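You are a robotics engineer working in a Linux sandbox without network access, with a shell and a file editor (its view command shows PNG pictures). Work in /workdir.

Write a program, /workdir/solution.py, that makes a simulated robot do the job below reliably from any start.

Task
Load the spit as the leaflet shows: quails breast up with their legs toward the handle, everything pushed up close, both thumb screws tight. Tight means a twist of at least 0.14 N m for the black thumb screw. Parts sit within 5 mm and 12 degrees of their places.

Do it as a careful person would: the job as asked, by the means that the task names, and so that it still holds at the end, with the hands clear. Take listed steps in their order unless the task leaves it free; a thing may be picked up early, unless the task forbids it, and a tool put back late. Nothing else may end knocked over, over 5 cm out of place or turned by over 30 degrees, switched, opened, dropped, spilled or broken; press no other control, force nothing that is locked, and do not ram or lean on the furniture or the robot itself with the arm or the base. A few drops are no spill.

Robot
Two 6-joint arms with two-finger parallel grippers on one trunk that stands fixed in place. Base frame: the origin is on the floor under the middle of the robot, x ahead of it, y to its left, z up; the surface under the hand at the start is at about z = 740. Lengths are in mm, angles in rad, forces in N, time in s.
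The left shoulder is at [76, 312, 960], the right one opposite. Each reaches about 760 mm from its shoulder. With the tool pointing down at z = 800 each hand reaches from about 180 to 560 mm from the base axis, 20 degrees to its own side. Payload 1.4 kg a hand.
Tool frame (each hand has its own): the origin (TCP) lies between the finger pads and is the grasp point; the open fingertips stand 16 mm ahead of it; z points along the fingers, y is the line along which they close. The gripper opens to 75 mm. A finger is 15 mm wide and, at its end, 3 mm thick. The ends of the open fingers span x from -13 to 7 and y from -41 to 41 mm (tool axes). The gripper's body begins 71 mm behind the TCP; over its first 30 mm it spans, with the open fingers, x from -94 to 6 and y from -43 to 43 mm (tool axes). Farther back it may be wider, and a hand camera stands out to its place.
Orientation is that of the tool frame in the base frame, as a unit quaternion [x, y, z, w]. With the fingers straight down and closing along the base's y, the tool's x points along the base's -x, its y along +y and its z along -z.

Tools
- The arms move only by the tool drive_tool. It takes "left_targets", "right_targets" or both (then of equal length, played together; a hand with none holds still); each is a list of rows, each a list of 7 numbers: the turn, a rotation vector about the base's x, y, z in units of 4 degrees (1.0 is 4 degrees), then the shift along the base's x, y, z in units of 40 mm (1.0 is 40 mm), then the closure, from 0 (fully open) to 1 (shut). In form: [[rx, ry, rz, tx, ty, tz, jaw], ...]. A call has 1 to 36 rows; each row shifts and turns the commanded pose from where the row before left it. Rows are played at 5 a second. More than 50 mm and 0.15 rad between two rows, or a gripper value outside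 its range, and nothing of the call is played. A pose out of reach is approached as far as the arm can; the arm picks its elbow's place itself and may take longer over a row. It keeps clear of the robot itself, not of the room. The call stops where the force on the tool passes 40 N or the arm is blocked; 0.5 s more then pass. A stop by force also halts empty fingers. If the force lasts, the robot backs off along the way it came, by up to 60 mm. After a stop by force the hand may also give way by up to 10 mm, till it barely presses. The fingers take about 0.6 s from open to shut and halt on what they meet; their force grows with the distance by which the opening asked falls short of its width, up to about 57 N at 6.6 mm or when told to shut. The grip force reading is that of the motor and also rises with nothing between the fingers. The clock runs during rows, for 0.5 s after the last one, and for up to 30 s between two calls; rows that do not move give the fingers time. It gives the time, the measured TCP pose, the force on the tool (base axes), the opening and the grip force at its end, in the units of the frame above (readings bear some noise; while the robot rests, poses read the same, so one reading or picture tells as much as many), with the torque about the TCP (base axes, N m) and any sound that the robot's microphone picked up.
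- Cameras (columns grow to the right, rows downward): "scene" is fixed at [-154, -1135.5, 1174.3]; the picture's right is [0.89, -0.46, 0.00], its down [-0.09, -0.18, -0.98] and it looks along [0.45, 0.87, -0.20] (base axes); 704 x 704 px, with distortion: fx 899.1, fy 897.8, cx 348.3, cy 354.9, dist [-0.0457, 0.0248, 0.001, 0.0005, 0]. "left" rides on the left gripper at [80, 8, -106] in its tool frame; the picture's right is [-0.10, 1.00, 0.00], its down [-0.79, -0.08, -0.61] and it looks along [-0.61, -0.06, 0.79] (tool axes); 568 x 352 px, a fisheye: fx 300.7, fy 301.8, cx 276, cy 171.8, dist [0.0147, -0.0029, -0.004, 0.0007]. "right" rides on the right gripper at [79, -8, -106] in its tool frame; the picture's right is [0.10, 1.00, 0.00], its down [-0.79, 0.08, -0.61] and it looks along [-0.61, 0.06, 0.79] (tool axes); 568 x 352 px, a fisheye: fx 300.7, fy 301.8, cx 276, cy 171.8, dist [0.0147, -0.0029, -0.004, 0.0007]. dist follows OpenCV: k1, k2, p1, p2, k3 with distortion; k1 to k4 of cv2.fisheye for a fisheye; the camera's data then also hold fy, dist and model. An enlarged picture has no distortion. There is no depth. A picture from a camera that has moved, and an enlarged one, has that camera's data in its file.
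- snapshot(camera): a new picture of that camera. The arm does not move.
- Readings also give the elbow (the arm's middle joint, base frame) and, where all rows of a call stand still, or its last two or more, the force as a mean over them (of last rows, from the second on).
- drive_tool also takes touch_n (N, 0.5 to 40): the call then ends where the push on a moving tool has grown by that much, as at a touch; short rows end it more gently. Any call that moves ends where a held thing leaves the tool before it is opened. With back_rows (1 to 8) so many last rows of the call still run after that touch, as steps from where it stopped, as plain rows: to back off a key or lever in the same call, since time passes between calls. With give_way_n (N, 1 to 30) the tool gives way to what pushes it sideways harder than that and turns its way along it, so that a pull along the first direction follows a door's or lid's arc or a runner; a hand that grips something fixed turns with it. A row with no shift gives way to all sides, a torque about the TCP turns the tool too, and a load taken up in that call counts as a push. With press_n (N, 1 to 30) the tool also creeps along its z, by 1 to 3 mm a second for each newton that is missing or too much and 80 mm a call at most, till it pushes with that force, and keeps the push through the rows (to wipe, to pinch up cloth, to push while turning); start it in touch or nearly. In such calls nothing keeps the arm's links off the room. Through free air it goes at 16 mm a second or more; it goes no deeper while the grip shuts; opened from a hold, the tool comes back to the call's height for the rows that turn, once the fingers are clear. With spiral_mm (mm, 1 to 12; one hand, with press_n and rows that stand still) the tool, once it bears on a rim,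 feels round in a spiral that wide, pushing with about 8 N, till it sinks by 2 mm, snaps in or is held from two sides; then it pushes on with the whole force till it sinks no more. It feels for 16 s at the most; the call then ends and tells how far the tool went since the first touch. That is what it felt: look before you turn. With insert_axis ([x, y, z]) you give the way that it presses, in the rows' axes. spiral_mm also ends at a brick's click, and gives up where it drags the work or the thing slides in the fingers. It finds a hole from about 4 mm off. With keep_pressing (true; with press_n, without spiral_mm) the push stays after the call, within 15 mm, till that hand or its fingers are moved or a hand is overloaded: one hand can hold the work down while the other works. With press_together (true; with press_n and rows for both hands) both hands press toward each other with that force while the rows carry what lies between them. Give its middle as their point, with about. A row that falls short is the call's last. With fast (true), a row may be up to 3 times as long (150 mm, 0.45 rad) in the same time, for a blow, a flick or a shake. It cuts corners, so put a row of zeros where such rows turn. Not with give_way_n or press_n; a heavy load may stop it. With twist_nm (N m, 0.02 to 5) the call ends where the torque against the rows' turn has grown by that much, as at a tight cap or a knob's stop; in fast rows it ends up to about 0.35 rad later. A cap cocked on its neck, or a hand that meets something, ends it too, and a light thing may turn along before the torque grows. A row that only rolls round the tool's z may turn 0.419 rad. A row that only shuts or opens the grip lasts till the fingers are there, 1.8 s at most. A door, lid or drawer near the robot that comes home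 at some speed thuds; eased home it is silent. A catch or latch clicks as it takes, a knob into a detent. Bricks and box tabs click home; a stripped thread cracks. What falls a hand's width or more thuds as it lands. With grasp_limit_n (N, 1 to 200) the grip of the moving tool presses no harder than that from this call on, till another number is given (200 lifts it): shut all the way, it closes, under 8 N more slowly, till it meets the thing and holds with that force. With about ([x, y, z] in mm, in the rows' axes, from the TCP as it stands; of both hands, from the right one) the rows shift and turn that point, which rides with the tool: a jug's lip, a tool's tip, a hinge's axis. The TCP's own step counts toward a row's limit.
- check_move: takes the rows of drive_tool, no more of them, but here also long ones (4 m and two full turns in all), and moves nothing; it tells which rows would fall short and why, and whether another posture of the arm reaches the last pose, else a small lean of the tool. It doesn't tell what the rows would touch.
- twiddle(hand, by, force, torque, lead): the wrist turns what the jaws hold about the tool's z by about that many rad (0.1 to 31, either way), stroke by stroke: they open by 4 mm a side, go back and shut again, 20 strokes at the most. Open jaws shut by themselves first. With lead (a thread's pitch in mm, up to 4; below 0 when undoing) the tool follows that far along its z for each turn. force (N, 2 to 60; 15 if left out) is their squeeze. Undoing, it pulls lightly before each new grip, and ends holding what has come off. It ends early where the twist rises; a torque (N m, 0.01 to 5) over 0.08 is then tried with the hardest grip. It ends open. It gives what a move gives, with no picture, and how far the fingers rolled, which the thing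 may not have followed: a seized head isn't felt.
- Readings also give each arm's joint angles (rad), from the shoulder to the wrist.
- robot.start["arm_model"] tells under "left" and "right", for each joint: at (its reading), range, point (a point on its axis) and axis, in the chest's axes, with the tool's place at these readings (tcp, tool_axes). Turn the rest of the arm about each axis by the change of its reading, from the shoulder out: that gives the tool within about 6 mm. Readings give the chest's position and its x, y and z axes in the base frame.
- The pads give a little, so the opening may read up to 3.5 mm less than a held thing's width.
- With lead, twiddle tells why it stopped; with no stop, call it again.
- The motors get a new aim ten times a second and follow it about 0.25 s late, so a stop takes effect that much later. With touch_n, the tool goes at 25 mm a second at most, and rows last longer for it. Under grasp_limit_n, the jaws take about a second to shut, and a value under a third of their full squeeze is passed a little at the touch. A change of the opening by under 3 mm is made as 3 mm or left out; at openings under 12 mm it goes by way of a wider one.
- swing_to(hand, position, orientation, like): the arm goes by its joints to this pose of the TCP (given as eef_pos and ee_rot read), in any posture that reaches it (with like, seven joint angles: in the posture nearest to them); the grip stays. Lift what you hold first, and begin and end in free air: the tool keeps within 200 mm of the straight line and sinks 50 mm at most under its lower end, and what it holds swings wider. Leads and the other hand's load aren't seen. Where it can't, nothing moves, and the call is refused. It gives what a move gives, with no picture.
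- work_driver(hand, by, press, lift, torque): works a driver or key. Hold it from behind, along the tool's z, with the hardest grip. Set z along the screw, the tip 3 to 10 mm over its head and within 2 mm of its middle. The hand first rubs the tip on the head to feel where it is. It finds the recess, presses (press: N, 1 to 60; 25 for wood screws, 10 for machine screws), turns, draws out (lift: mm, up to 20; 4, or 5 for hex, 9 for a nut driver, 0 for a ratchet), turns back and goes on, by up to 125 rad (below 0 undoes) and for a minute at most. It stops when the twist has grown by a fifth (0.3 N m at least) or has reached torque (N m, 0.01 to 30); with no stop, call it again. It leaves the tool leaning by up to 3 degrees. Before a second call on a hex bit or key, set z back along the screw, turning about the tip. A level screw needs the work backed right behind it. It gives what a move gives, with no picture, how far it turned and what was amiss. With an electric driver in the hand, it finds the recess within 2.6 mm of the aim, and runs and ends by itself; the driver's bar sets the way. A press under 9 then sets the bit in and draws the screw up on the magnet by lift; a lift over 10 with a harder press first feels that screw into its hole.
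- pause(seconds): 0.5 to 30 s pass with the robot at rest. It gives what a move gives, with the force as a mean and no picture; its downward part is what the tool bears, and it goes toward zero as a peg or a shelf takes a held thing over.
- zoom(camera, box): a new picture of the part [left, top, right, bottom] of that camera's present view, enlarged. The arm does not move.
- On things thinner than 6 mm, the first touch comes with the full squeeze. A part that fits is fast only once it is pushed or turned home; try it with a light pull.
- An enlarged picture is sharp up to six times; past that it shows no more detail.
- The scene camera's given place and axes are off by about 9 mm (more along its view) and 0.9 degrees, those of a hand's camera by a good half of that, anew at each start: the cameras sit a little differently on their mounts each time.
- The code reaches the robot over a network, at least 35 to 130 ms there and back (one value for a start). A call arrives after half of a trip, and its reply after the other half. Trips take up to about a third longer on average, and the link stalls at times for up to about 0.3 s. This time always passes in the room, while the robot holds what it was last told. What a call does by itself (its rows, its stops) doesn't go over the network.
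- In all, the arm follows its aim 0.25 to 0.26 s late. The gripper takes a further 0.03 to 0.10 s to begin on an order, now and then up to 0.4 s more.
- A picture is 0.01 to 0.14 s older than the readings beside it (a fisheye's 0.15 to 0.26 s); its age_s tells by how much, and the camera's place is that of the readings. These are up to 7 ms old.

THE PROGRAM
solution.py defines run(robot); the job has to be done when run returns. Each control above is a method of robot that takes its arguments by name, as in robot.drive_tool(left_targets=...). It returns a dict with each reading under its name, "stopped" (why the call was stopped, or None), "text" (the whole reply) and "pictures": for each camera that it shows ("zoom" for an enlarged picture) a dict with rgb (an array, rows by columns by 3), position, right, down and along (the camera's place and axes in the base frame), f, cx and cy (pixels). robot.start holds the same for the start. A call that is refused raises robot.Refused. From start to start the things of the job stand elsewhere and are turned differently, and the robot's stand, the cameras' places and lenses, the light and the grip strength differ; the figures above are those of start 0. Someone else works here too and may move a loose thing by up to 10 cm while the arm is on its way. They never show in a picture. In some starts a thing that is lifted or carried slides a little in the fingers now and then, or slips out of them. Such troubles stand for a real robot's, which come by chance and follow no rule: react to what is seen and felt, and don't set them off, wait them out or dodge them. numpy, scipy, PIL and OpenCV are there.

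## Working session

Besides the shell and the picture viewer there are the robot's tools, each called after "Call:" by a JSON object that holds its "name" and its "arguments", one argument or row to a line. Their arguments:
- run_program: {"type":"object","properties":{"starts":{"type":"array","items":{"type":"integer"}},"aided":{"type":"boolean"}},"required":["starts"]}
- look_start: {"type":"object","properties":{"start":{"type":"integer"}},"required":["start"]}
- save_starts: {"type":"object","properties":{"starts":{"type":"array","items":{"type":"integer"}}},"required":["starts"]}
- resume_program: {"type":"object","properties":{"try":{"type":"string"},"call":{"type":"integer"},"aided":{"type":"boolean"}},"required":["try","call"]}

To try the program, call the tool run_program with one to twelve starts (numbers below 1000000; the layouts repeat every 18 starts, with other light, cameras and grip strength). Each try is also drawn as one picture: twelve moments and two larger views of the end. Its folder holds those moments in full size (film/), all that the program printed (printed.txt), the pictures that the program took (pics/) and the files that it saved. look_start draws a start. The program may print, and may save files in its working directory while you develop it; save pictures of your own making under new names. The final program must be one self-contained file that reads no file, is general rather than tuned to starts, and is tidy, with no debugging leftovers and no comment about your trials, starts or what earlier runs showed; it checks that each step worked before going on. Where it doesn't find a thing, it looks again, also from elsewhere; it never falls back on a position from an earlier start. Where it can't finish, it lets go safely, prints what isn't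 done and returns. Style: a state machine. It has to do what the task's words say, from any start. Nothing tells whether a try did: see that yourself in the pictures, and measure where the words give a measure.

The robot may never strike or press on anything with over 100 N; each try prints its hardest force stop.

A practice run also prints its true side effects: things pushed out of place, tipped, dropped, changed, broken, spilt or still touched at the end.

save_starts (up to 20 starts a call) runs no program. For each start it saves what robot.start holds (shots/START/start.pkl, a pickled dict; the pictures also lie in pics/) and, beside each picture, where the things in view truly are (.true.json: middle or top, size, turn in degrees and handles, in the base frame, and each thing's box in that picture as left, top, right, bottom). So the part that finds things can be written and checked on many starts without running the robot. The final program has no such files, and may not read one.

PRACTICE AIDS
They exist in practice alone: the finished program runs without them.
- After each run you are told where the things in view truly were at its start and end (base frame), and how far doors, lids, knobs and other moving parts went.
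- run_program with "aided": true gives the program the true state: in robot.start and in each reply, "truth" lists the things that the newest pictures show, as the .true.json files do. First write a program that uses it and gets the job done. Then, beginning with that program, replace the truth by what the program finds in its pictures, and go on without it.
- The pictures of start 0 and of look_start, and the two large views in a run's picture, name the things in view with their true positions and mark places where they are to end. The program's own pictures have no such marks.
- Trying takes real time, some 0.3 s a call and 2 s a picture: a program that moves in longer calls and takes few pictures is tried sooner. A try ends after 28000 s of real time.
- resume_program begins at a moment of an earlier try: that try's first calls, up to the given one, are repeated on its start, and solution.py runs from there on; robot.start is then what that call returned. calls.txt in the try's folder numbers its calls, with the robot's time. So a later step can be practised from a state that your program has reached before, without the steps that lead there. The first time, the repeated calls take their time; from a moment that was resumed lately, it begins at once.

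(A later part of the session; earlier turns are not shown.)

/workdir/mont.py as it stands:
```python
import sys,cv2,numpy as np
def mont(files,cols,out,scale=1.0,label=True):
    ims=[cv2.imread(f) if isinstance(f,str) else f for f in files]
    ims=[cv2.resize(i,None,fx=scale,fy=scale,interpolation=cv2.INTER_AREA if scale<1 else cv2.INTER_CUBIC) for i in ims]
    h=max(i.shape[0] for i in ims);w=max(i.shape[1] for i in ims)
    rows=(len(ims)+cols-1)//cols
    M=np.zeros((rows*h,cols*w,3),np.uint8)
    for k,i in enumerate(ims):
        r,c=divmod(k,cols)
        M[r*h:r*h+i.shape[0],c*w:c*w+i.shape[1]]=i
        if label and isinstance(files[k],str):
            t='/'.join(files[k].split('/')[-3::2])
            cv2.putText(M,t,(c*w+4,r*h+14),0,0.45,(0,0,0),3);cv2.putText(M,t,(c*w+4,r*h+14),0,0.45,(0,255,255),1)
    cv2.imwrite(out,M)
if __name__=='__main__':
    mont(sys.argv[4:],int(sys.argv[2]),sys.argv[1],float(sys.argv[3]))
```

View /workdir/v/m1.png

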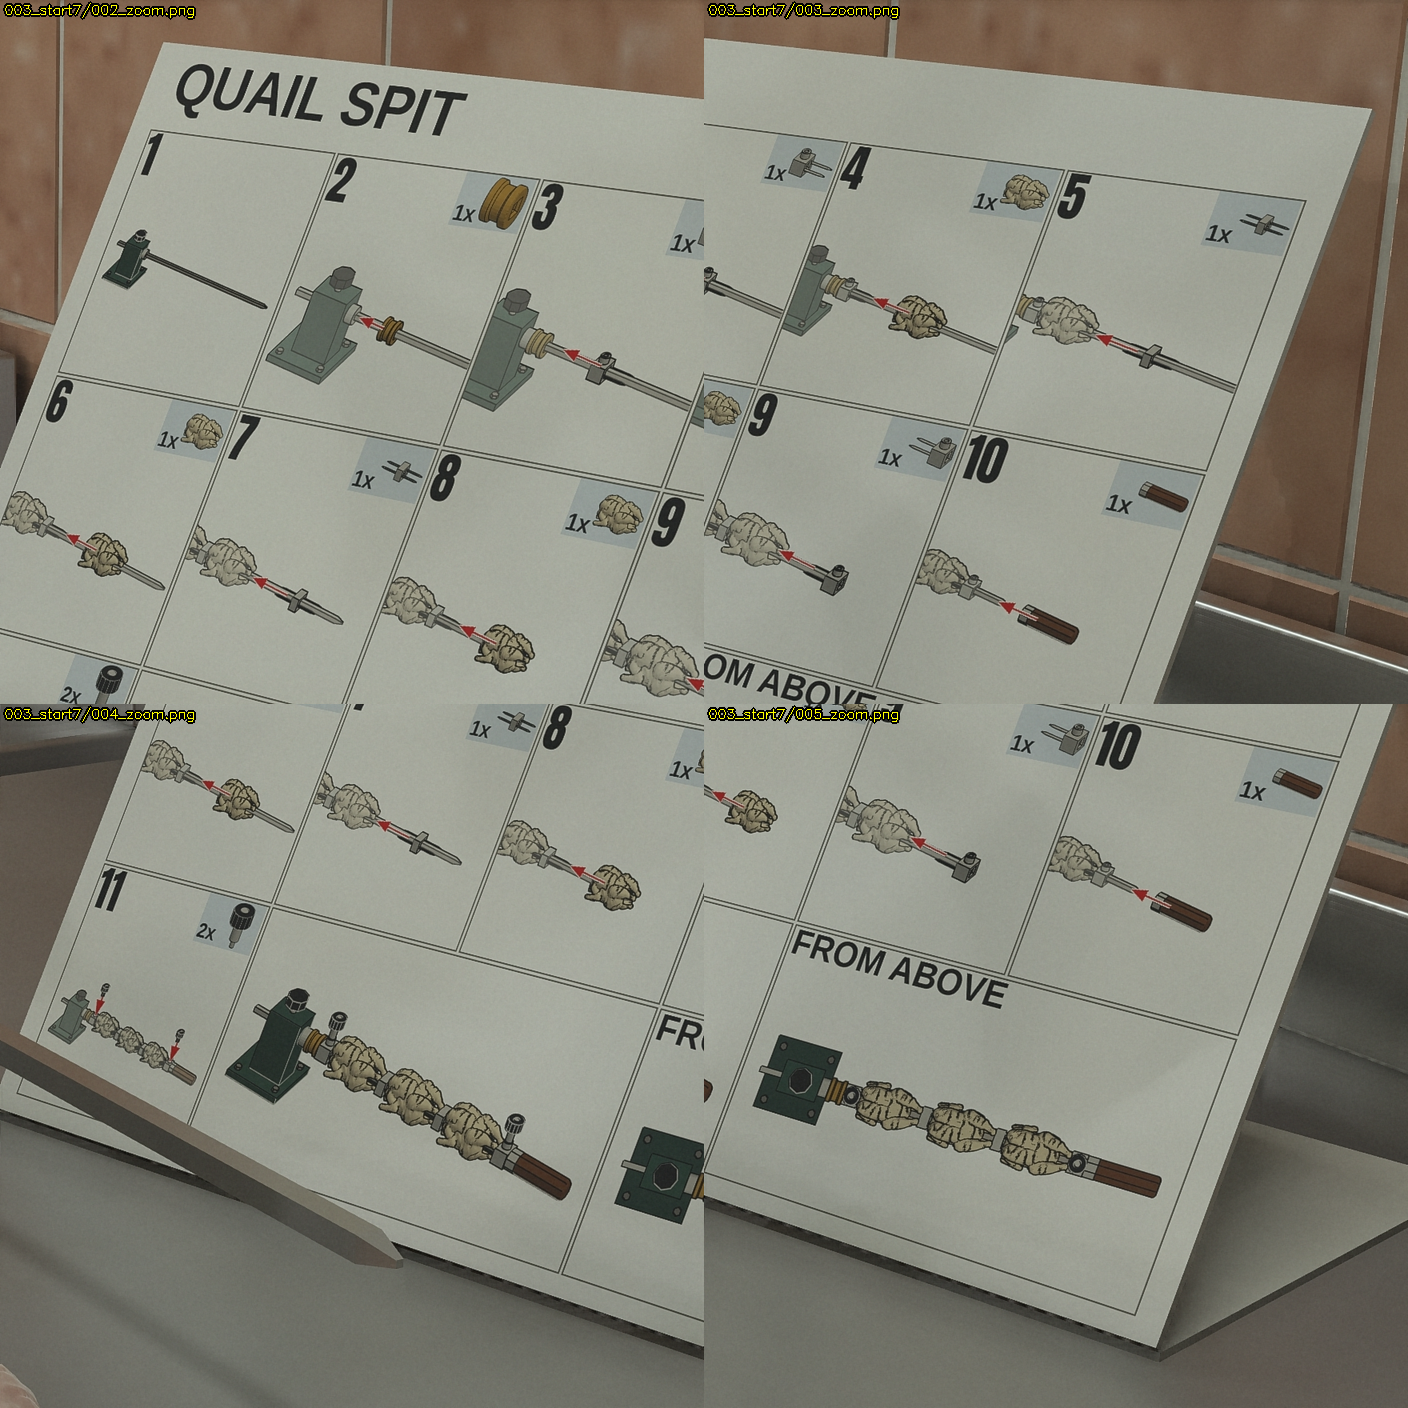

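View /workdir/v/m2.png

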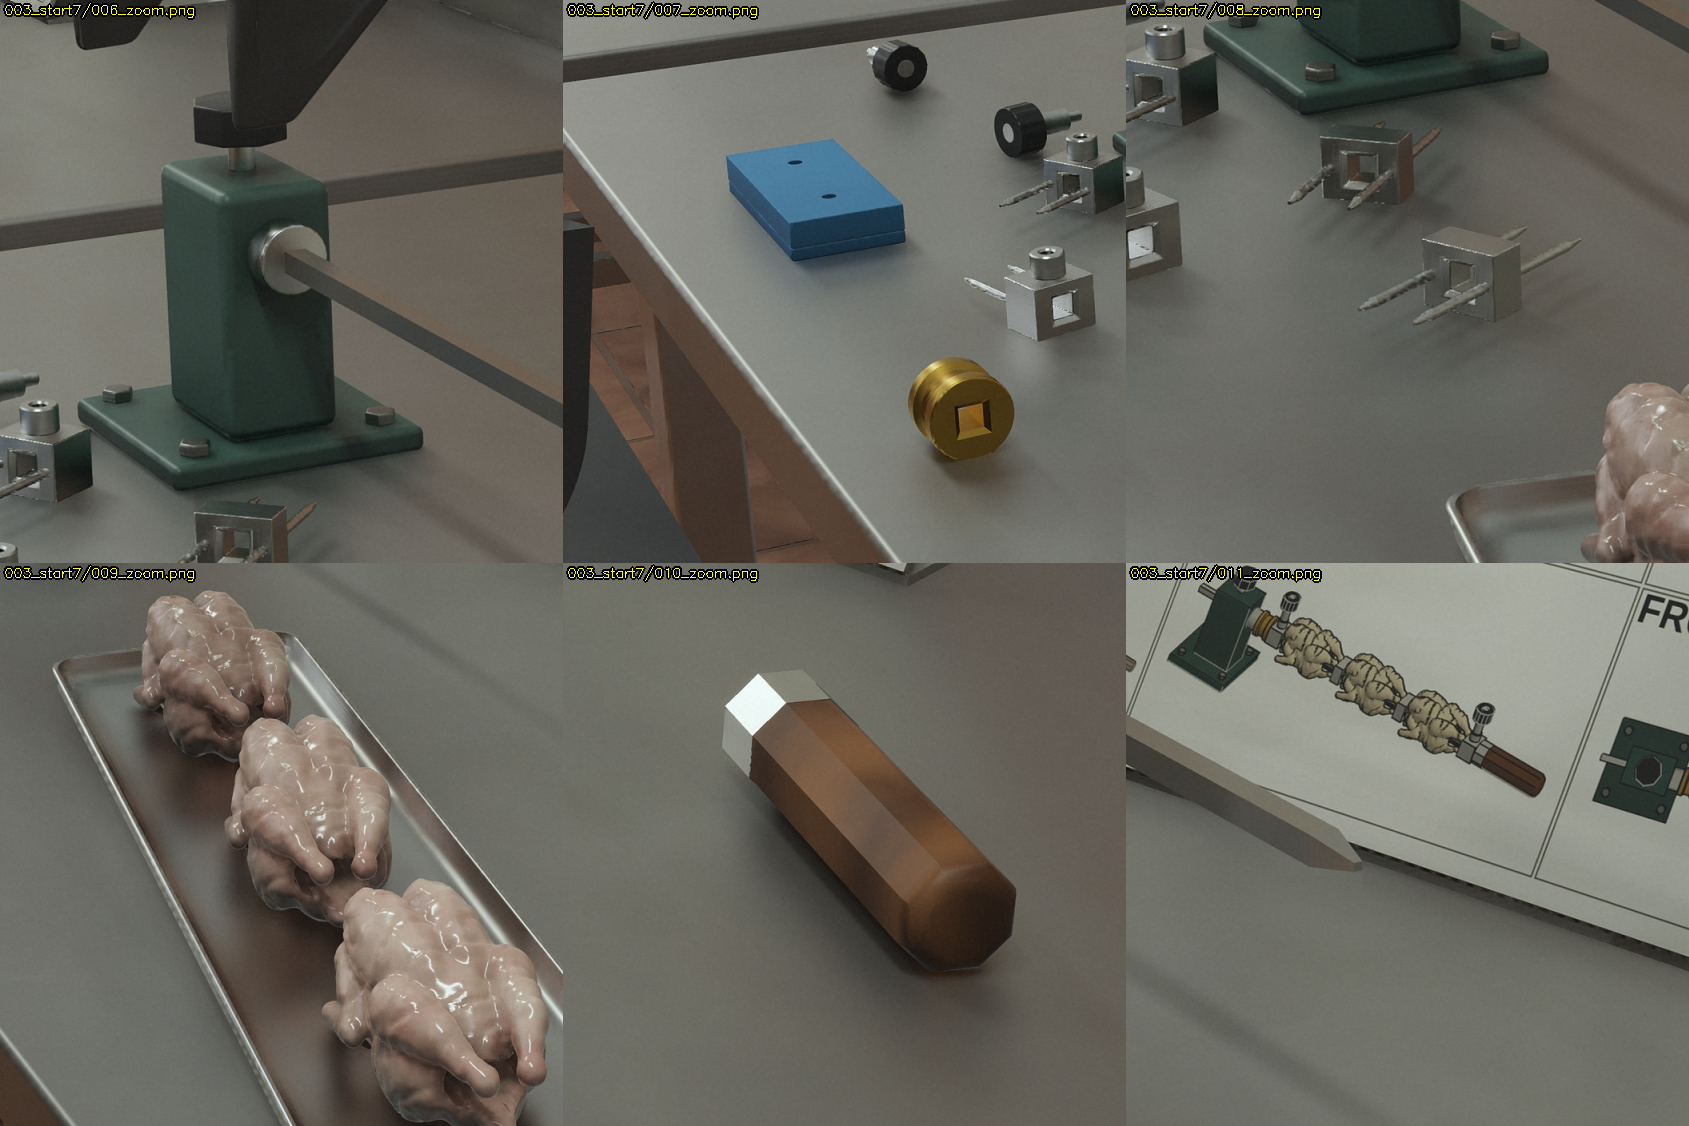

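```bash
cd /workdir; cat > geo.py <<'E'
import numpy as np, cv2, pickle, json
from scipy.spatial.transform import Rotation as Rot
from scipy.optimize import least_squares
def rv(v): return Rot.from_rotvec(v).as_matrix()
def camR(p): return np.array([p['right'],p['down'],p['along']],float).T
def proj_local(p,X):
    X=np.atleast_2d(X); fy=p.get('fy',p['f']); m=p.get('model')
    if m=='fisheye':
        r=np.hypot(X[:,0],X[:,1]); th=np.arctan2(r,X[:,2]); k=p['dist']
        td=th*(1+k[0]*th**2+k[1]*th**4+k[2]*th**6+k[3]*th**8); s=td/np.maximum(r,1e-9)
        x,y=X[:,0]*s,X[:,1]*s
    else:
        x,y=X[:,0]/X[:,2],X[:,1]/X[:,2]
        if m=='radial':
            k=p['dist']; r2=x*x+y*y; d=1+k[0]*r2+k[1]*r2*r2+k[4]*r2**3
            x,y=x*d+2*k[2]*x*y+k[3]*(r2+2*x*x), y*d+k[2]*(r2+2*y*y)+2*k[3]*x*y
    return np.c_[p['f']*x+p['cx'],fy*y+p['cy']]
def proj(p,X,R=None,t=None):
    R=camR(p) if R is None else R; t=np.array(p['position']) if t is None else t
    return proj_local(p,(np.atleast_2d(X)-t)@R)
def rays_local(p,uv):
    uv=np.atleast_2d(uv).astype(float); fy=p.get('fy',p['f']); m=p.get('model')
    x=(uv[:,0]-p['cx'])/p['f']; y=(uv[:,1]-p['cy'])/fy
    if m=='fisheye':
        td=np.hypot(x,y); th=td.copy(); k=p['dist']
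        for _ in range(8): th=td/(1+k[0]*th**2+k[1]*th**4+k[2]*th**6+k[3]*th**8)
        s=np.sin(th)/np.maximum(td,1e-9); return np.c_[x*s,y*s,np.cos(th)]
    if m=='radial':
        k=p['dist']; x0,y0=x.copy(),y.copy()
        for _ in range(8):
            r2=x*x+y*y; d=1+k[0]*r2+k[1]*r2*r2+k[4]*r2**3
            x,y=(x0-2*k[2]*x*y-k[3]*(r2+2*x*x))/d,(y0-k[2]*(r2+2*y*y)-2*k[3]*x*y)/d
    d=np.c_[x,y,np.ones_like(x)]; return d/np.linalg.norm(d,axis=1)[:,None]
def back(p,uv,z,R=None,t=None):
    R=camR(p) if R is None else R; t=np.array(p['position']) if t is None else t
    d=rays_local(p,uv)@R.T; return t+d*((z-t[2])/d[:,2])[:,None]
def corners(t):
    s=np.array(t['size'])/2; c=np.array([[a,b,d] for a in(-1,1) for b in(-1,1) for d in(-1,1)])*s
    return c@rv([0,0,np.radians(t['yaw'])]).T+t['centre']
def true_cam(p,things,shape):
    H,W=shape[:2]
    th=[t for t in things if 'box' in t and t['tilt']<3 and 'tray' not in t['name'] and 'leaf' not in t['name']]
    R0=camR(p);t0=np.array(p['position'],float)
    def res(x):
        R=rv(x[:3])@R0;t=t0+x[3:];o=[]
        for k in th:
            u=proj(p,corners(k),R,t);b=np.r_[u.min(0),u.max(0)];B=np.array(k['box'],float)
            ok=np.array([B[0]>1,B[1]>1,B[2]<W-2,B[3]<H-2]); o.append((b-B)*ok)
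        return np.r_[np.concatenate(o),x[3:]/30]
    r=least_squares(res,np.zeros(6),loss='soft_l1',x_scale=[.01]*3+[5]*3)
    return rv(r.x[:3])@R0,t0+r.x[3:],r.x,np.std(r.fun),len(th)
E
cat > t1.py <<'E'
from geo import *
np.set_printoptions(precision=1,suppress=True,linewidth=200)
for s in range(18):
    d=pickle.load(open(f'shots/{s}/start.pkl','rb'))
    for c in ['scene','left','right']:
        p=d['pictures'][c]; th=json.load(open(f'shots/{s}/pics/000_{c}.true.json'))['things']
        try:
            R,t,x,e,n=true_cam(p,th,p['rgb'].shape)
            print(s,c,p['rgb'].shape[:2],p['f'],p['position'],np.degrees(x[:3]),x[3:],round(e,2),n)
        except Exception as ex: print(s,c,ex)
E
python3 t1.py
```

```text
0 scene (704, 704) 899.1 [ -154.  -1135.5  1174.3] [-0.9 -1.  -0.7] [-49.  -21.4  -7.8] 5.76 10
0 left (352, 568) 300.7 [ 169.8  488.7 1116.7] [ 3.  -2.5  1.2] [-6.8 -6.4  0.2] 2.85 9
0 right (352, 568) 300.7 [ 200.2 -449.4 1118.9] [ 1.3  2.3 -2.4] [-2.3 -1.5 42. ] 3.83 10
1 scene (704, 704) 706.3 [   4.7 -863.3 1085.5] [-0.2 -1.4 -0.9] [-17.4 -18.  -10.9] 6.37 10
1 left (352, 568) 300.7 [ 213.5  424.1 1116.9] [ 1.2 -1.6 -4.9] [-15.5  -6.5   4.3] 2.9 10
1 right (352, 568) 300.7 [ 208.8 -178.9 1119.6] [-0.4  2.   2. ] [ 8.7  0.7 15. ] 3.89 9
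2 scene (704, 704) 899.1 [ 501.2 1309.8 1288.8] [-0.5  1.1 -0.9] [16.2 14.   5.7] 3.64 10
2 left (352, 568) 300.7 [ 187.1  464.4 1116.4] [ 2.6 -3.6  1.4] [-15.9  -8.6 -10.5] 2.72 10
2 right (352, 568) 300.7 [ 182.4 -469.1 1119.3] [-2.4 -3.7  2.7] [-53.9 -17.6  43.2] 6.36 10
3 scene (704, 704) 621.9 [ 203.  -850.  1318.2] [ 1.8 -0.9  0.9] [-23.6 -18.9  -4.2] 5.54 10
3 left (352, 568) 300.7 [ 215.1  416.8 1118.3] [ 2.3 -0.3 -2.2] [-13.3  -3.4   5.4] 3.07 8
3 right (352, 568) 300.7 [ 202.6 -186.3 1120.9] [-3.4  5.4 -3.2] [10.4 12.1 19. ] 4.01 8
4 scene (704, 704) 899.1 [-249.6 1438.5 1606.5] [ 0.5 -1.   0.1] [-37.2   7.   -0.5] 5.0 10
4 left (352, 568) 300.7 [ 169.9  485.4 1117.7] [ 0.5 -0.8 -0.6] [-9.9 -5.1  8.9] 4.97 8
4 right (352, 568) 300.7 [ 175.8 -105.  1119.3] [-2.5 -2.3 -3.6] [-13.9  32.6   7.9] 4.0 10
5 scene (704, 704) 899.1 [  173.7 -1224.3  1266.9] [ 0.3 -1.3  0.5] [-18.3 -23.5  -0.3] 4.61 10
5 left (352, 568) 300.7 [ 211.4  430.6 1118.3] [ 4.6 -4.6 -1.3] [-24.   -4.7  -0.2] 2.91 10
5 right (352, 568) 300.7 [ 199.4 -194.8 1119.1] [ 2.6 -3.1 -0.7] [-5.7 13.7  1.5] 3.39 10
6 scene (704, 704) 899.1 [  41.3 1582.1 1537.4] [ 0.6 -1.1  0.3] [-17.6  25.   12. ] 2.86 10
6 left (352, 568) 300.7 [ 223.7  145.9 1119.2] [-1.   5.5 -3.2] [45.9 14.8 14.6] 5.45 9
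6 right (352, 568) 300.7 [ 175.  -109.5 1118.3] [ 0.6  2.2 -2.1] [15.7 18.6 14.7] 3.05 9
7 scene (704, 704) 769.3 [  42.6 -804.  1153.9] [ 0.8 -1.4 -0.3] [-35.6 -17.9  -4.8] 6.93 10
7 left (352, 568) 300.7 [ 194.4  462.4 1116.6] [-0.6 -2.7  3.5] [-10.6 -15.2   0.9] 4.2 10
7 right (352, 568) 300.7 [ 222.5 -159.1 1123.3] [ 0.7 -0.7  0.2] [-16.3  -1.9   1.3] 6.65 10
8 scene (704, 704) 650.4 [ 292.1 -778.6 1301.2] [-0.8 -0.8 -2. ] [-14.2 -44.1  46.2] 4.64 10
8 left (352, 568) 300.7 [ 217.5  163.8 1116.9] [0.1 7.9 1.4] [42.5  2.7 25.2] 8.34 10
8 right (352, 568) 300.7 [ 180.3  -93.8 1120.5] [-2.5  3.7 -1.8] [25.5  9.4 23. ] 3.18 8
9 scene (704, 704) 899.1 [  93.  1143.8 1211.2] [ 0.2 -0.9  0.1] [-6.3 34.1 26.2] 5.52 10
9 left (352, 568) 300.7 [ 227.   309.3 1114.4] [ 1.4 -1.   2.4] [-18.1 -15.   12.7] 3.9 10
9 right (352, 568) 300.7 [ 222.2 -396.4 1118.8] [-3.4 -0.2  0.6] [ 2.8 19.1 28.7] 5.66 9
10 scene (704, 704) 899.1 [  110.2 -1214.6  1161.8] [ 0.3 -1.   0.4] [ -7.1 -22.3 -17.4] 5.04 10
10 left (352, 568) 300.7 [ 197.   446.5 1117.6] [-1.  -0.6  3.3] [-12.2 -14.5   7.2] 3.08 9
10 right (352, 568) 300.7 [ 215.6 -170.4 1124.3] [-6.8  2.1  0.6] [ 3.8 10.6 13. ] 4.28 9
11 scene (704, 704) 899.1 [-335.9 1981.8 1657.8] [ 0.4 -0.7  0. ] [-41.1  15.5   1.9] 4.16 10
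11 left (352, 568) 300.7 [ 206.   431.3 1119. ] [ 2.5 -2.5 -3. ] [-17.6   2.4 -12.1] 6.05 9
11 right (352, 568) 300.7 [ 215.8 -164.5 1120.4] [-1.4  1.   3.7] [ 1.9  5.8 11.4] 4.56 9
12 scene (704, 704) 899.1 [  24.1 1247.8 1278.8] [ 0.4 -0.8  0.2] [-22.2  17.2  10.7] 4.8 10
12 left (352, 568) 300.7 [ 194.   452.4 1118. ] [ 0.3 -0.5 -1.7] [-11.8 -12.9  -2.4] 5.43 10
12 right (352, 568) 300.7 [ 175.1 -484.1 1118.8] [-6.1  3.6 -1.6] [-37.6 -22.2 143. ] 2.94 9
13 scene (704, 704) 654.3 [ 265.3  925.2 1340.4] [ 0.7 -3.5 -0.5] [-37.4  12.    9.5] 5.82 10
13 left (352, 568) 300.7 [ 182.8  466.5 1118.7] [ 5.4 -7.2 -2.9] [-48.5   4.8 -13.9] 3.32 9
13 right (352, 568) 300.7 [ 178.9 -104.4 1118.3] [-0.9 -4.8 -0.4] [-29.3   8.9 -16.9] 4.06 9
14 scene (704, 704) 899.1 [ 236.1 1293.9 1169.3] [ 0.1  1.1 -0.1] [ 5.3 26.9  1.6] 7.06 10
14 left (352, 568) 300.7 [ 216.6  416.6 1120.6] [ 5.4 -6.9 -1.2] [-32.8  -3.9  -3.4] 3.83 10
14 right (352, 568) 300.7 [ 232.6 -251.8 1119.7] [-3.5 -0.4  1.3] [-1.  16.  16.8] 5.85 9
15 scene (704, 704) 722.2 [  31.2  897.4 1138.6] [-0.2 -2.1  0.6] [-19.3   8.4   4.6] 5.01 10
15 left (352, 568) 300.7 [ 215.1  167.7 1117. ] [-0.   2.4  1.2] [12.9  1.9  1.2] 3.95 10
15 right (352, 568) 300.7 [ 222.5 -150.5 1120.9] [-0.6  0.6 -3.7] [ 3.1 19.1  8.3] 2.71 9
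16 scene (704, 704) 899.1 [ 403.6 1228.4 1494. ] [0.4 0.6 0.4] [ 9.7  8.2 12.7] 5.03 10
16 left (352, 568) 300.7 [ 196.5  453.8 1116.5] [-0.4 -0.4  3.6] [ -8.3 -12.4  -3.3] 4.59 10
16 right (352, 568) 300.7 [ 173.1 -482.8 1120.3] [-3.7 -0.7 -2. ] [-40.3  12.6  38.9] 5.21 10
17 scene (704, 704) 899.1 [   31.8 -1138.8  1454.9] [ 0.1 -1.4 -0.7] [-41.6 -31.7  11.7] 6.39 11
17 left (352, 568) 300.7 [ 204.3  433.3 1118.8] [ 2.3 -3.7  1.9] [-27.9  -6.3   2. ] 3.57 9
17 right (352, 568) 300.7 [ 208.  -179.1 1119.5] [-2.1 -1.   2.1] [-2.5 14.9  8.7] 3.77 10
```

```bash
cd /workdir; cat > t2.py <<'E'
from geo import *
from mont import mont
ims=[]
for s in range(18):
    d=pickle.load(open(f'shots/{s}/start.pkl','rb'))
    p=d['pictures']['scene']; th=json.load(open(f'shots/{s}/pics/000_scene.true.json'))['things']
    # rotation only fit on box centres
    th=[t for t in th if 'box' in t and 'tray' not in t['name'] and 'leaf' not in t['name']]
    C=np.array([t['centre'] for t in th]); B=np.array([t['box'] for t in th]); U=(B[:,:2]+B[:,2:])/2
    R0=camR(p);t0=p['position']
    r=least_squares(lambda x: np.r_[(proj(p,C,rv(x[:3])@R0,t0+x[3:])-U).ravel(),x[3:]/6],np.zeros(6),loss='soft_l1',x_scale=[.01]*3+[5]*3)
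    R=rv(r.x[:3])@R0;t=t0+r.x[3:]
    xs,ys=np.meshgrid(np.arange(750,400,-1.25),np.arange(500,-350,-1.25),indexing='ij')
    X=np.c_[xs.ravel(),ys.ravel(),np.full(xs.size,830.)]
    u=proj(p,X,R,t).astype(np.float32).reshape(*xs.shape,2)
    im=cv2.remap(p['rgb'][...,::-1].copy(),u[...,0],u[...,1],cv2.INTER_LINEAR)
    for x in range(400,751,50): cv2.line(im,(0,int((750-x)/1.25)),(8,int((750-x)/1.25)),(0,255,255),1); cv2.putText(im,str(x),(8,int((750-x)/1.25)+4),0,.35,(0,255,255),1)
    for y in range(-300,500,100): cv2.line(im,(int((500-y)/1.25),0),(int((500-y)/1.25),279),(0,200,200),1); cv2.putText(im,str(y),(int((500-y)/1.25)+2,275),0,.35,(0,255,255),1)
    cv2.putText(im,str(s),(50,20),0,.6,(0,0,255),2)
    ims.append(im); print(s,np.degrees(r.x[:3]).round(2),r.x[3:].round(1),np.std(r.fun).round(2))
mont(ims,3,'v/m1.png',1.0)
E
python3 t2.py
```

```text
0 [-0.76  0.61  0.37] [ 2.7 -4.7 -3.4] 2.25
1 [-0.32 -0.3   0.  ] [13.4 -3.5 -7.4] 1.16
2 [-0.6   1.   -0.84] [14.   3.4 -0.8] 1.36
3 [1.32 0.77 1.13] [ 1.6 -0.7  3.3] 1.14
4 [-0.03  0.32 -0.2 ] [-4.6  5.7 -3. ] 2.07
5 [ 0.17 -0.18  0.82] [ 1.9 -4.5  0.4] 0.98
6 [ 0.07 -0.01  0.28] [ 1.2 21.7  0. ] 1.04
7 [0.86 0.54 0.94] [ 9.9 -3.4 -1.9] 1.29
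8 [ 0.31 -0.1  -1.74] [ 3.5 -7.9  0.3] 0.94
9 [-0.44 -0.62  0.19] [ 1.3 16.2  5.9] 3.03
10 [-0.41 -0.59  0.75] [10.3  2.1 -4.2] 1.08
11 [-0.07  0.84 -0.17] [-0.5  6.5  0.1] 2.15
12 [-0.42  1.32 -0.05] [12.1  2.8  3.1] 2.1
13 [ 0.34 -0.46 -1.  ] [0.4 9.6 9.9] 2.38
14 [ 0.02  1.37 -0.13] [12.5 10.  -4.1] 4.12
15 [-1.13 -0.91  0.36] [-5.5  9.7 -1.3] 2.13
16 [-0.23  0.63  0.4 ] [ 9.6  3.7 -5.8] 1.68
17 [ 0.15 -0.24  0.03] [ 5.5  1.1 -2.1] 1.86
```

View /workdir/v/m1.png

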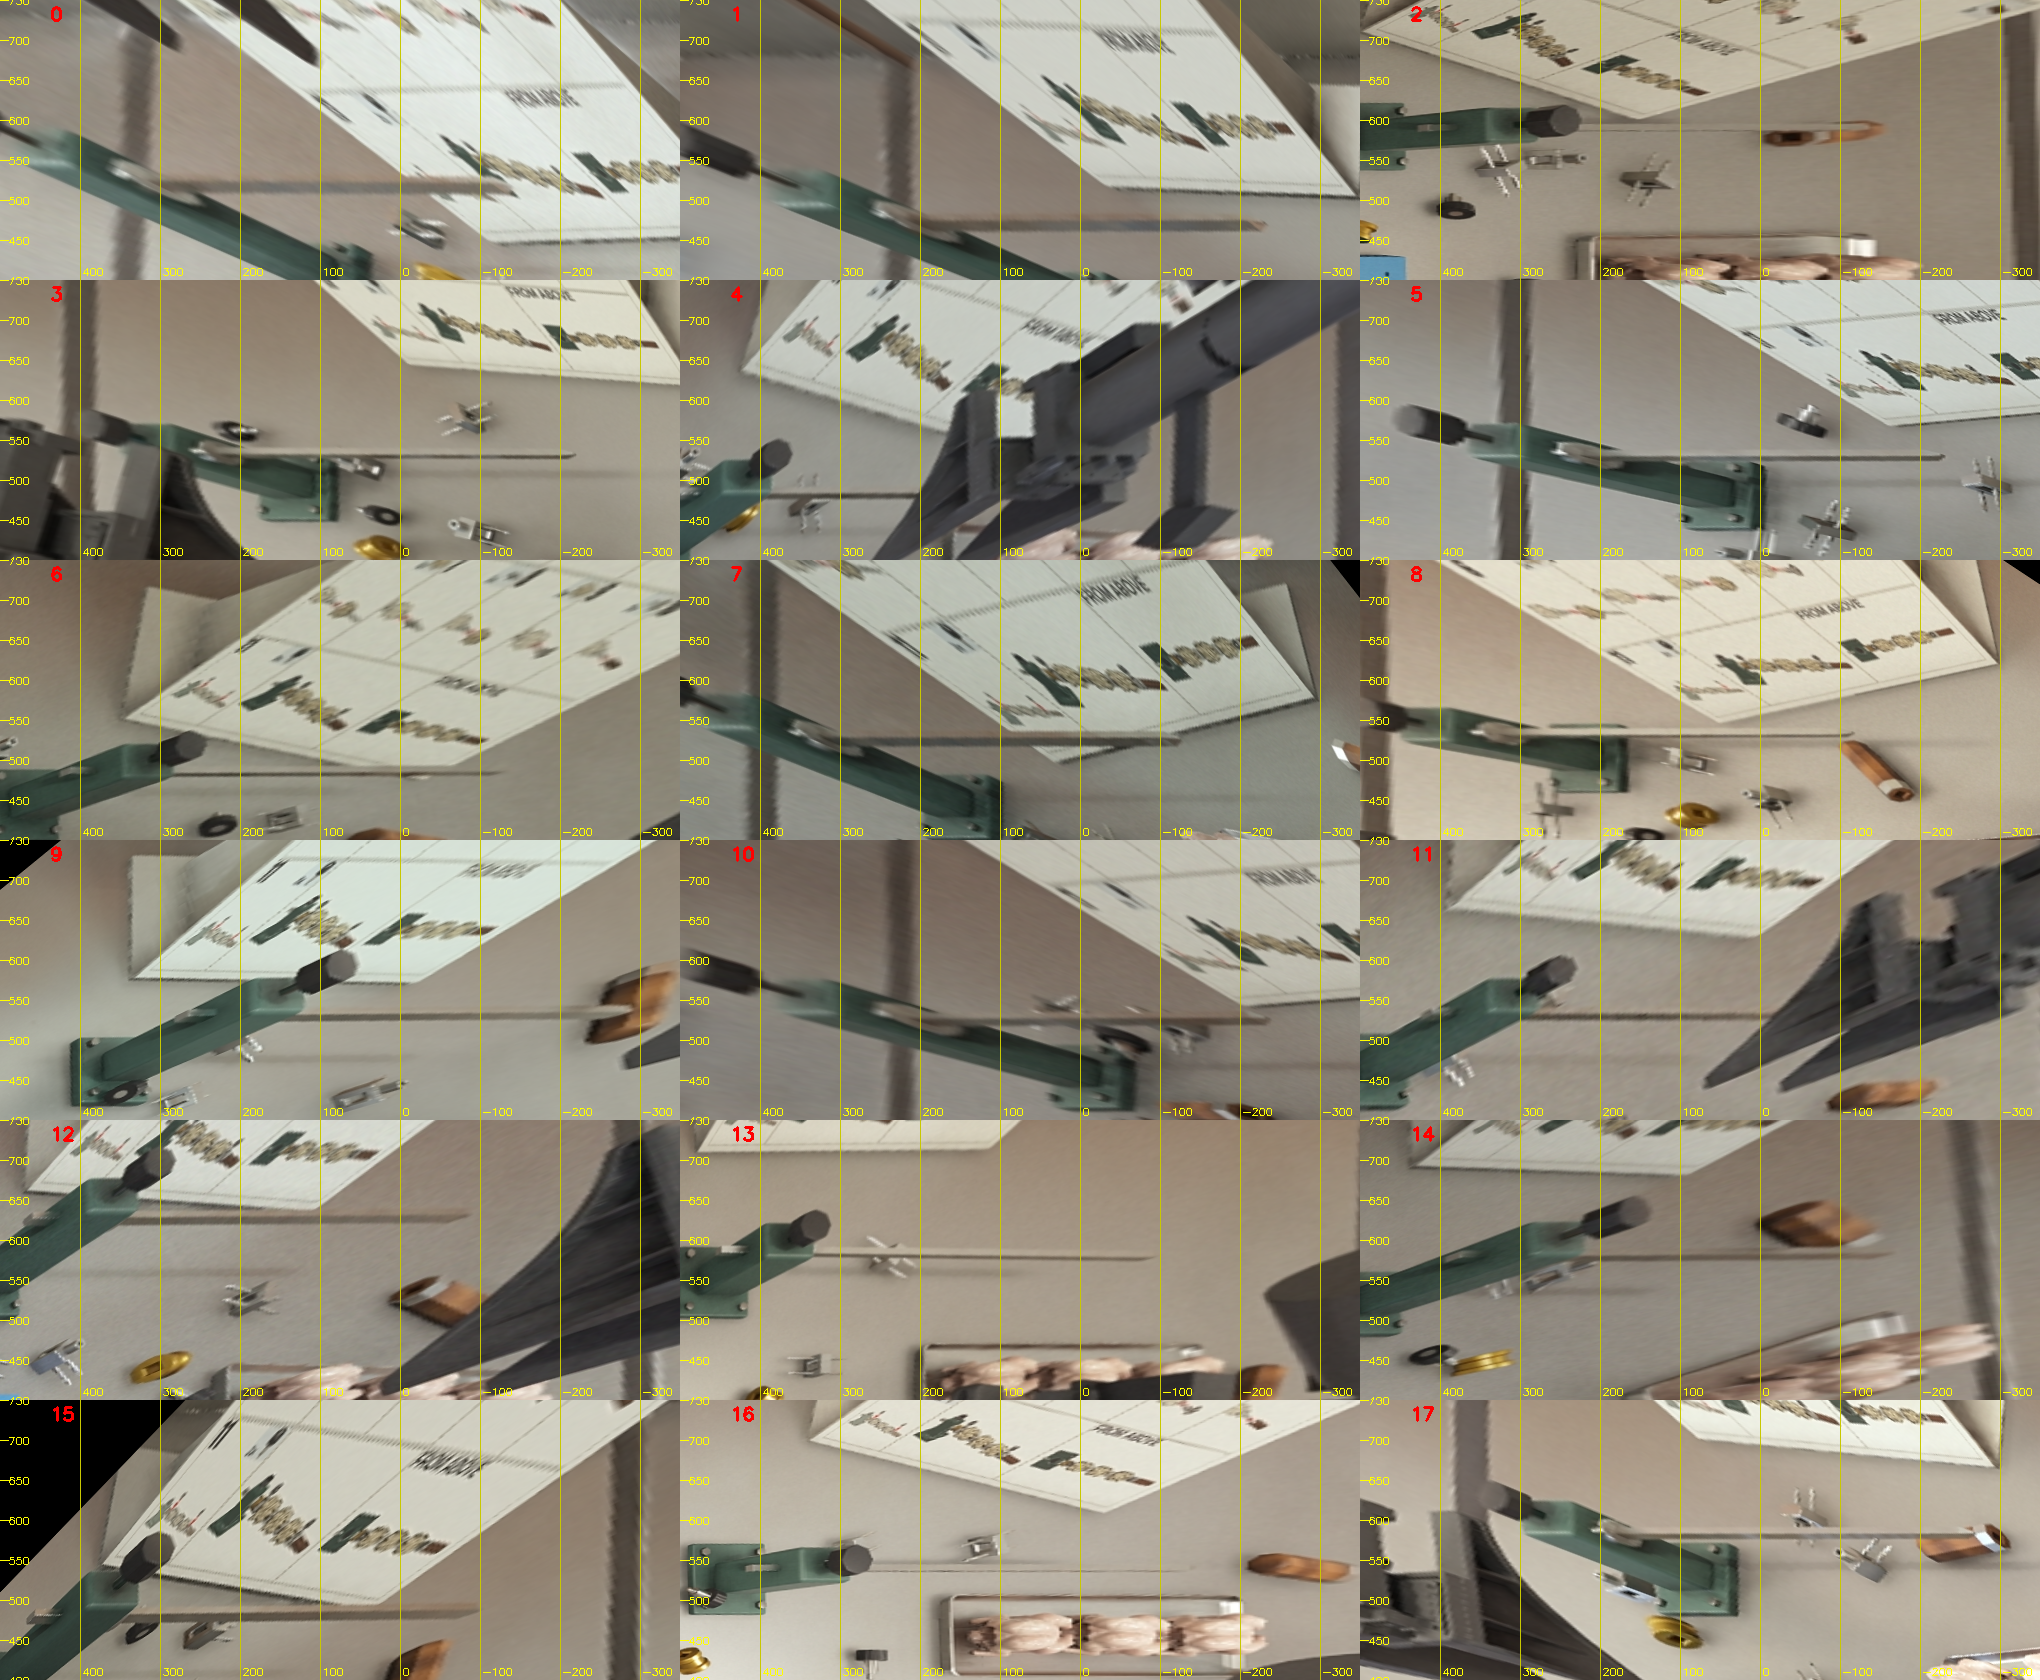

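```bash
cd /workdir; cat > solution.py <<'E'
import numpy as np, time, pickle, os
from scipy.spatial.transform import Rotation as Rot
def run(robot):
    print(os.getcwd(), os.listdir('.'), os.path.exists('/workdir/geo.py'), os.cpu_count())
    log=[]
    def go(rows,**k):
        t=time.time()
        r=robot.drive_tool(left_targets=rows,**k)
        print(rows[0],len(rows),'real',round(time.time()-t,2),'t',r['time'],r['left_eef_pos'],r['left_ee_rot'],r['left_joint angles'],r['left_ft_force'],r['stopped'],list(r.get('pictures',{})))
        return r
    Z=[0,0,0,0,0,0,0]
    r=go([Z]); print(r['text']); print(r.keys())
    go([Z]*3)
    go([[0,0,0,.5,0,0,0]]*5)
    go([Z]*3)
    go([Z]*3)
    for i in range(6): go([[0,0,0,-.05,0,0,0]])
    for i in range(6): go([[0,0,0,0,.05,0,0]])
    for i in range(6): go([[0,0,0,0,-.05,0,0]])
    go([[0,0,0,0,0,-.5,0]]*4)
    for i in range(8): go([[0,0,0,0,0,.05,0]])
    r=robot.check_move(left_targets=[[0,0,0,10,0,0,0]]); print(r['text'])
    t=time.time(); r=robot.snapshot(camera='left'); print(r['text'],r.keys(),time.time()-t)
    t=time.time(); r=robot.zoom(camera='left',box=[200,100,350,250]); print(r['text'],r.keys(),r['pictures']['zoom']['rgb'].shape,time.time()-t)
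    t=time.time(); r=robot.zoom(camera='left',box=[0,0,568,352]); print(r['text'],r.keys(),r['pictures']['zoom']['rgb'].shape,time.time()-t)
    t=time.time(); r=robot.zoom(camera='left',box=[0,0,140,90]); print(r['text'],{k:(v if k!='rgb' else v.shape) for k,v in r['pictures']['zoom'].items()},time.time()-t, r.get('truth'))
    t=time.time(); r=robot.pause(seconds=.5); print(r['text'],time.time()-t)
E
```

```text
(no output)
```

Call:
{"name": "run_program", "arguments": {
  "starts": [7],
  "aided": true
}}

```text
start 7: the program ran to its end; ended at 29 s after 38 calls; force stops 0; side effects: none; picture: runs/004_start7/film.png
truly, at the start (base frame, mm): brass spit bearing middle [317.0, 133.0, 755.0], turned 93.0 degrees; end fork middle [437.0, 362.0, 756.0], turned -148.0 degrees; raw quail middle [431.0, -86.0, 771.0], turned -98.0 degrees; double fork middle [468.0, 145.0, 751.0], turned 27.0 degrees; raw quail middle [403.0, -209.0, 771.0], turned -107.0 degrees; double fork middle [480.0, 255.0, 751.0], turned 45.0 degrees; raw quail middle [377.0, -332.0, 771.0], turned -99.0 degrees; end fork middle [381.0, 249.0, 756.0], turned 104.0 degrees; wooden spit handle middle [598.0, -269.0, 753.0], turned -108.0 degrees; black thumb screw middle [432.0, 607.0, 753.0], turned -170.0 degrees; black thumb screw middle [464.0, 458.0, 753.0], turned 104.0 degrees; thumb screw holder middle [340.0, 415.0, 749.0], turned -90.0 degrees; steel quail tray middle [404.0, -208.0, 747.0], turned -102.0 degrees
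truly, at the end (base frame, mm): brass spit bearing middle [317.0, 133.0, 755.0], turned 93.0 degrees; end fork middle [437.0, 362.0, 756.0], turned -148.0 degrees; raw quail middle [431.0, -86.0, 771.0], turned -98.0 degrees; double fork middle [468.0, 145.0, 751.0], turned 27.0 degrees; raw quail middle [403.0, -209.0, 771.0], turned -107.0 degrees; double fork middle [480.0, 255.0, 751.0], turned 45.0 degrees; raw quail middle [377.0, -332.0, 771.0], turned -99.0 degrees; end fork middle [381.0, 249.0, 756.0], turned 104.0 degrees; wooden spit handle middle [598.0, -269.0, 753.0], turned -108.0 degrees; black thumb screw middle [432.0, 607.0, 753.0], turned -170.0 degrees; black thumb screw middle [464.0, 458.0, 753.0], turned 104.0 degrees; thumb screw holder middle [340.0, 415.0, 749.0], turned -90.0 degrees; steel quail tray middle [404.0, -208.0, 747.0], turned -102.0 degrees
me': 'end fork', 'centre': [437.0, 362.0, 756.0], 'size': [57.0, 28.0, 32.0], 'yaw': -148.0, 'tilt': 0, 'foot_top_z': [740.0, 772.0]}, {'name': 'raw quail', 'centre': [431.0, -86.0, 771.0], 'size': [94.0, 58.0, 54.0], 'yaw': -98.0, 'tilt': 0, 'foot_top_z': [744.0, 798.0]}, {'name': 'double fork', 'centre': [468.0, 145.0, 751.0], 'size': [84.0, 28.0, 22.0], 'yaw': 27.0, 'tilt': 0, 'foot_top_z': [740.0, 762.0]}, {'name': 'raw quail', 'centre': [403.0, -209.0, 771.0], 'size': [94.0, 58.0, 54.0], 'yaw': -107.0, 'tilt': 0, 'foot_top_z': [744.0, 798.0]}, {'name': 'double fork', 'centre': [480.0, 255.0, 751.0], 'size': [84.0, 28.0, 22.0], 'yaw': 45.0, 'tilt': 0, 'foot_top_z': [740.0, 762.0]}, {'name': 'raw quail', 'centre': [377.0, -332.0, 771.0], 'size': [94.0, 58.0, 54.0], 'yaw': -99.0, 'tilt': 0, 'foot_top_z': [744.0, 798.0]}, {'name': 'end fork', 'centre': [381.0, 249.0, 756.0], 'size': [57.0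, 28.0, 32.0], 'yaw': 104.0, 'tilt': 0, 'foot_top_z': [740.0, 772.0]}, {'name': 'wooden spit handle', 'centre': [598.0, -269.0, 753.0], 'size': [100.0, 27.0, 27.0], 'yaw': -108.0, 'tilt': 0, 'foot_top_z': [740.0, 767.0]}, {'name': 'black thumb screw', 'centre': [432.0, 607.0, 753.0], 'size': [25.0, 25.0, 41.0], 'yaw': -170.0, 'tilt': 90, 'foot_top_z': [736.0, 769.0]}, {'name': 'black thumb screw', 'centre': [464.0, 458.0, 753.0], 'size': [25.0, 25.0, 41.0], 'yaw': 104.0, 'tilt': 90, 'foot_top_z': [739.0, 766.0]}, {'name': 'thumb screw holder', 'centre': [340.0, 415.0, 749.0], 'size': [110.0, 50.0, 18.0], 'yaw': -90.0, 'tilt': 0, 'foot_top_z': [740.0, 758.0]}, {'name': 'steel quail tray', 'centre': [404.0, -208.0, 747.0], 'size': [400.0, 115.0, 14.0], 'yaw': -102.0, 'tilt': 0, 'foot_top_z': [740.0, 754.0]}]
time: 29.3
left_eef_pos: [348.1, 457.1, 930.9]
left_ee_rot: [-0.006, 1.0, -0.009, -0.013]
left_ft_force: [-0.8, -0.6, -1.9]
left_mean force: [-0.57, 0.29, -2.19]
left_torque: [0.0, -0.04, -0.05]
left_width: 75.0
left_grip_force: 0.0
left_joint angles: [-0.445, 0.408, 0.0, 1.531, 1.234, 1.566, -0.433]
left_elbow: [173.0, 354.0, 1202.1]
right_eef_pos: [305.6, -151.0, 1018.6]
right_ee_rot: [-0.002, 1.0, 0.002, 0.02]
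right_ft_force: [0.9, -0.2, 0.0]
right_mean force: [-0.06, -0.25, 0.07]
right_torque: [0.0, 0.0, -0.02]
right_width: 75.0
right_grip_force: 0.1
right_joint angles: [0.483, 0.183, 0.0, 1.466, 1.456, 1.587, 0.48]
right_elbow: [120.0, -267.9, 1219.9]
chest position: [0.1, 0.1, 960.0]
chest axes: [[1.0, 0.0, 0.0], [0.0, 1.0, 0.0], [0.0, 0.0, 1.0]] 1.04752779006958
```

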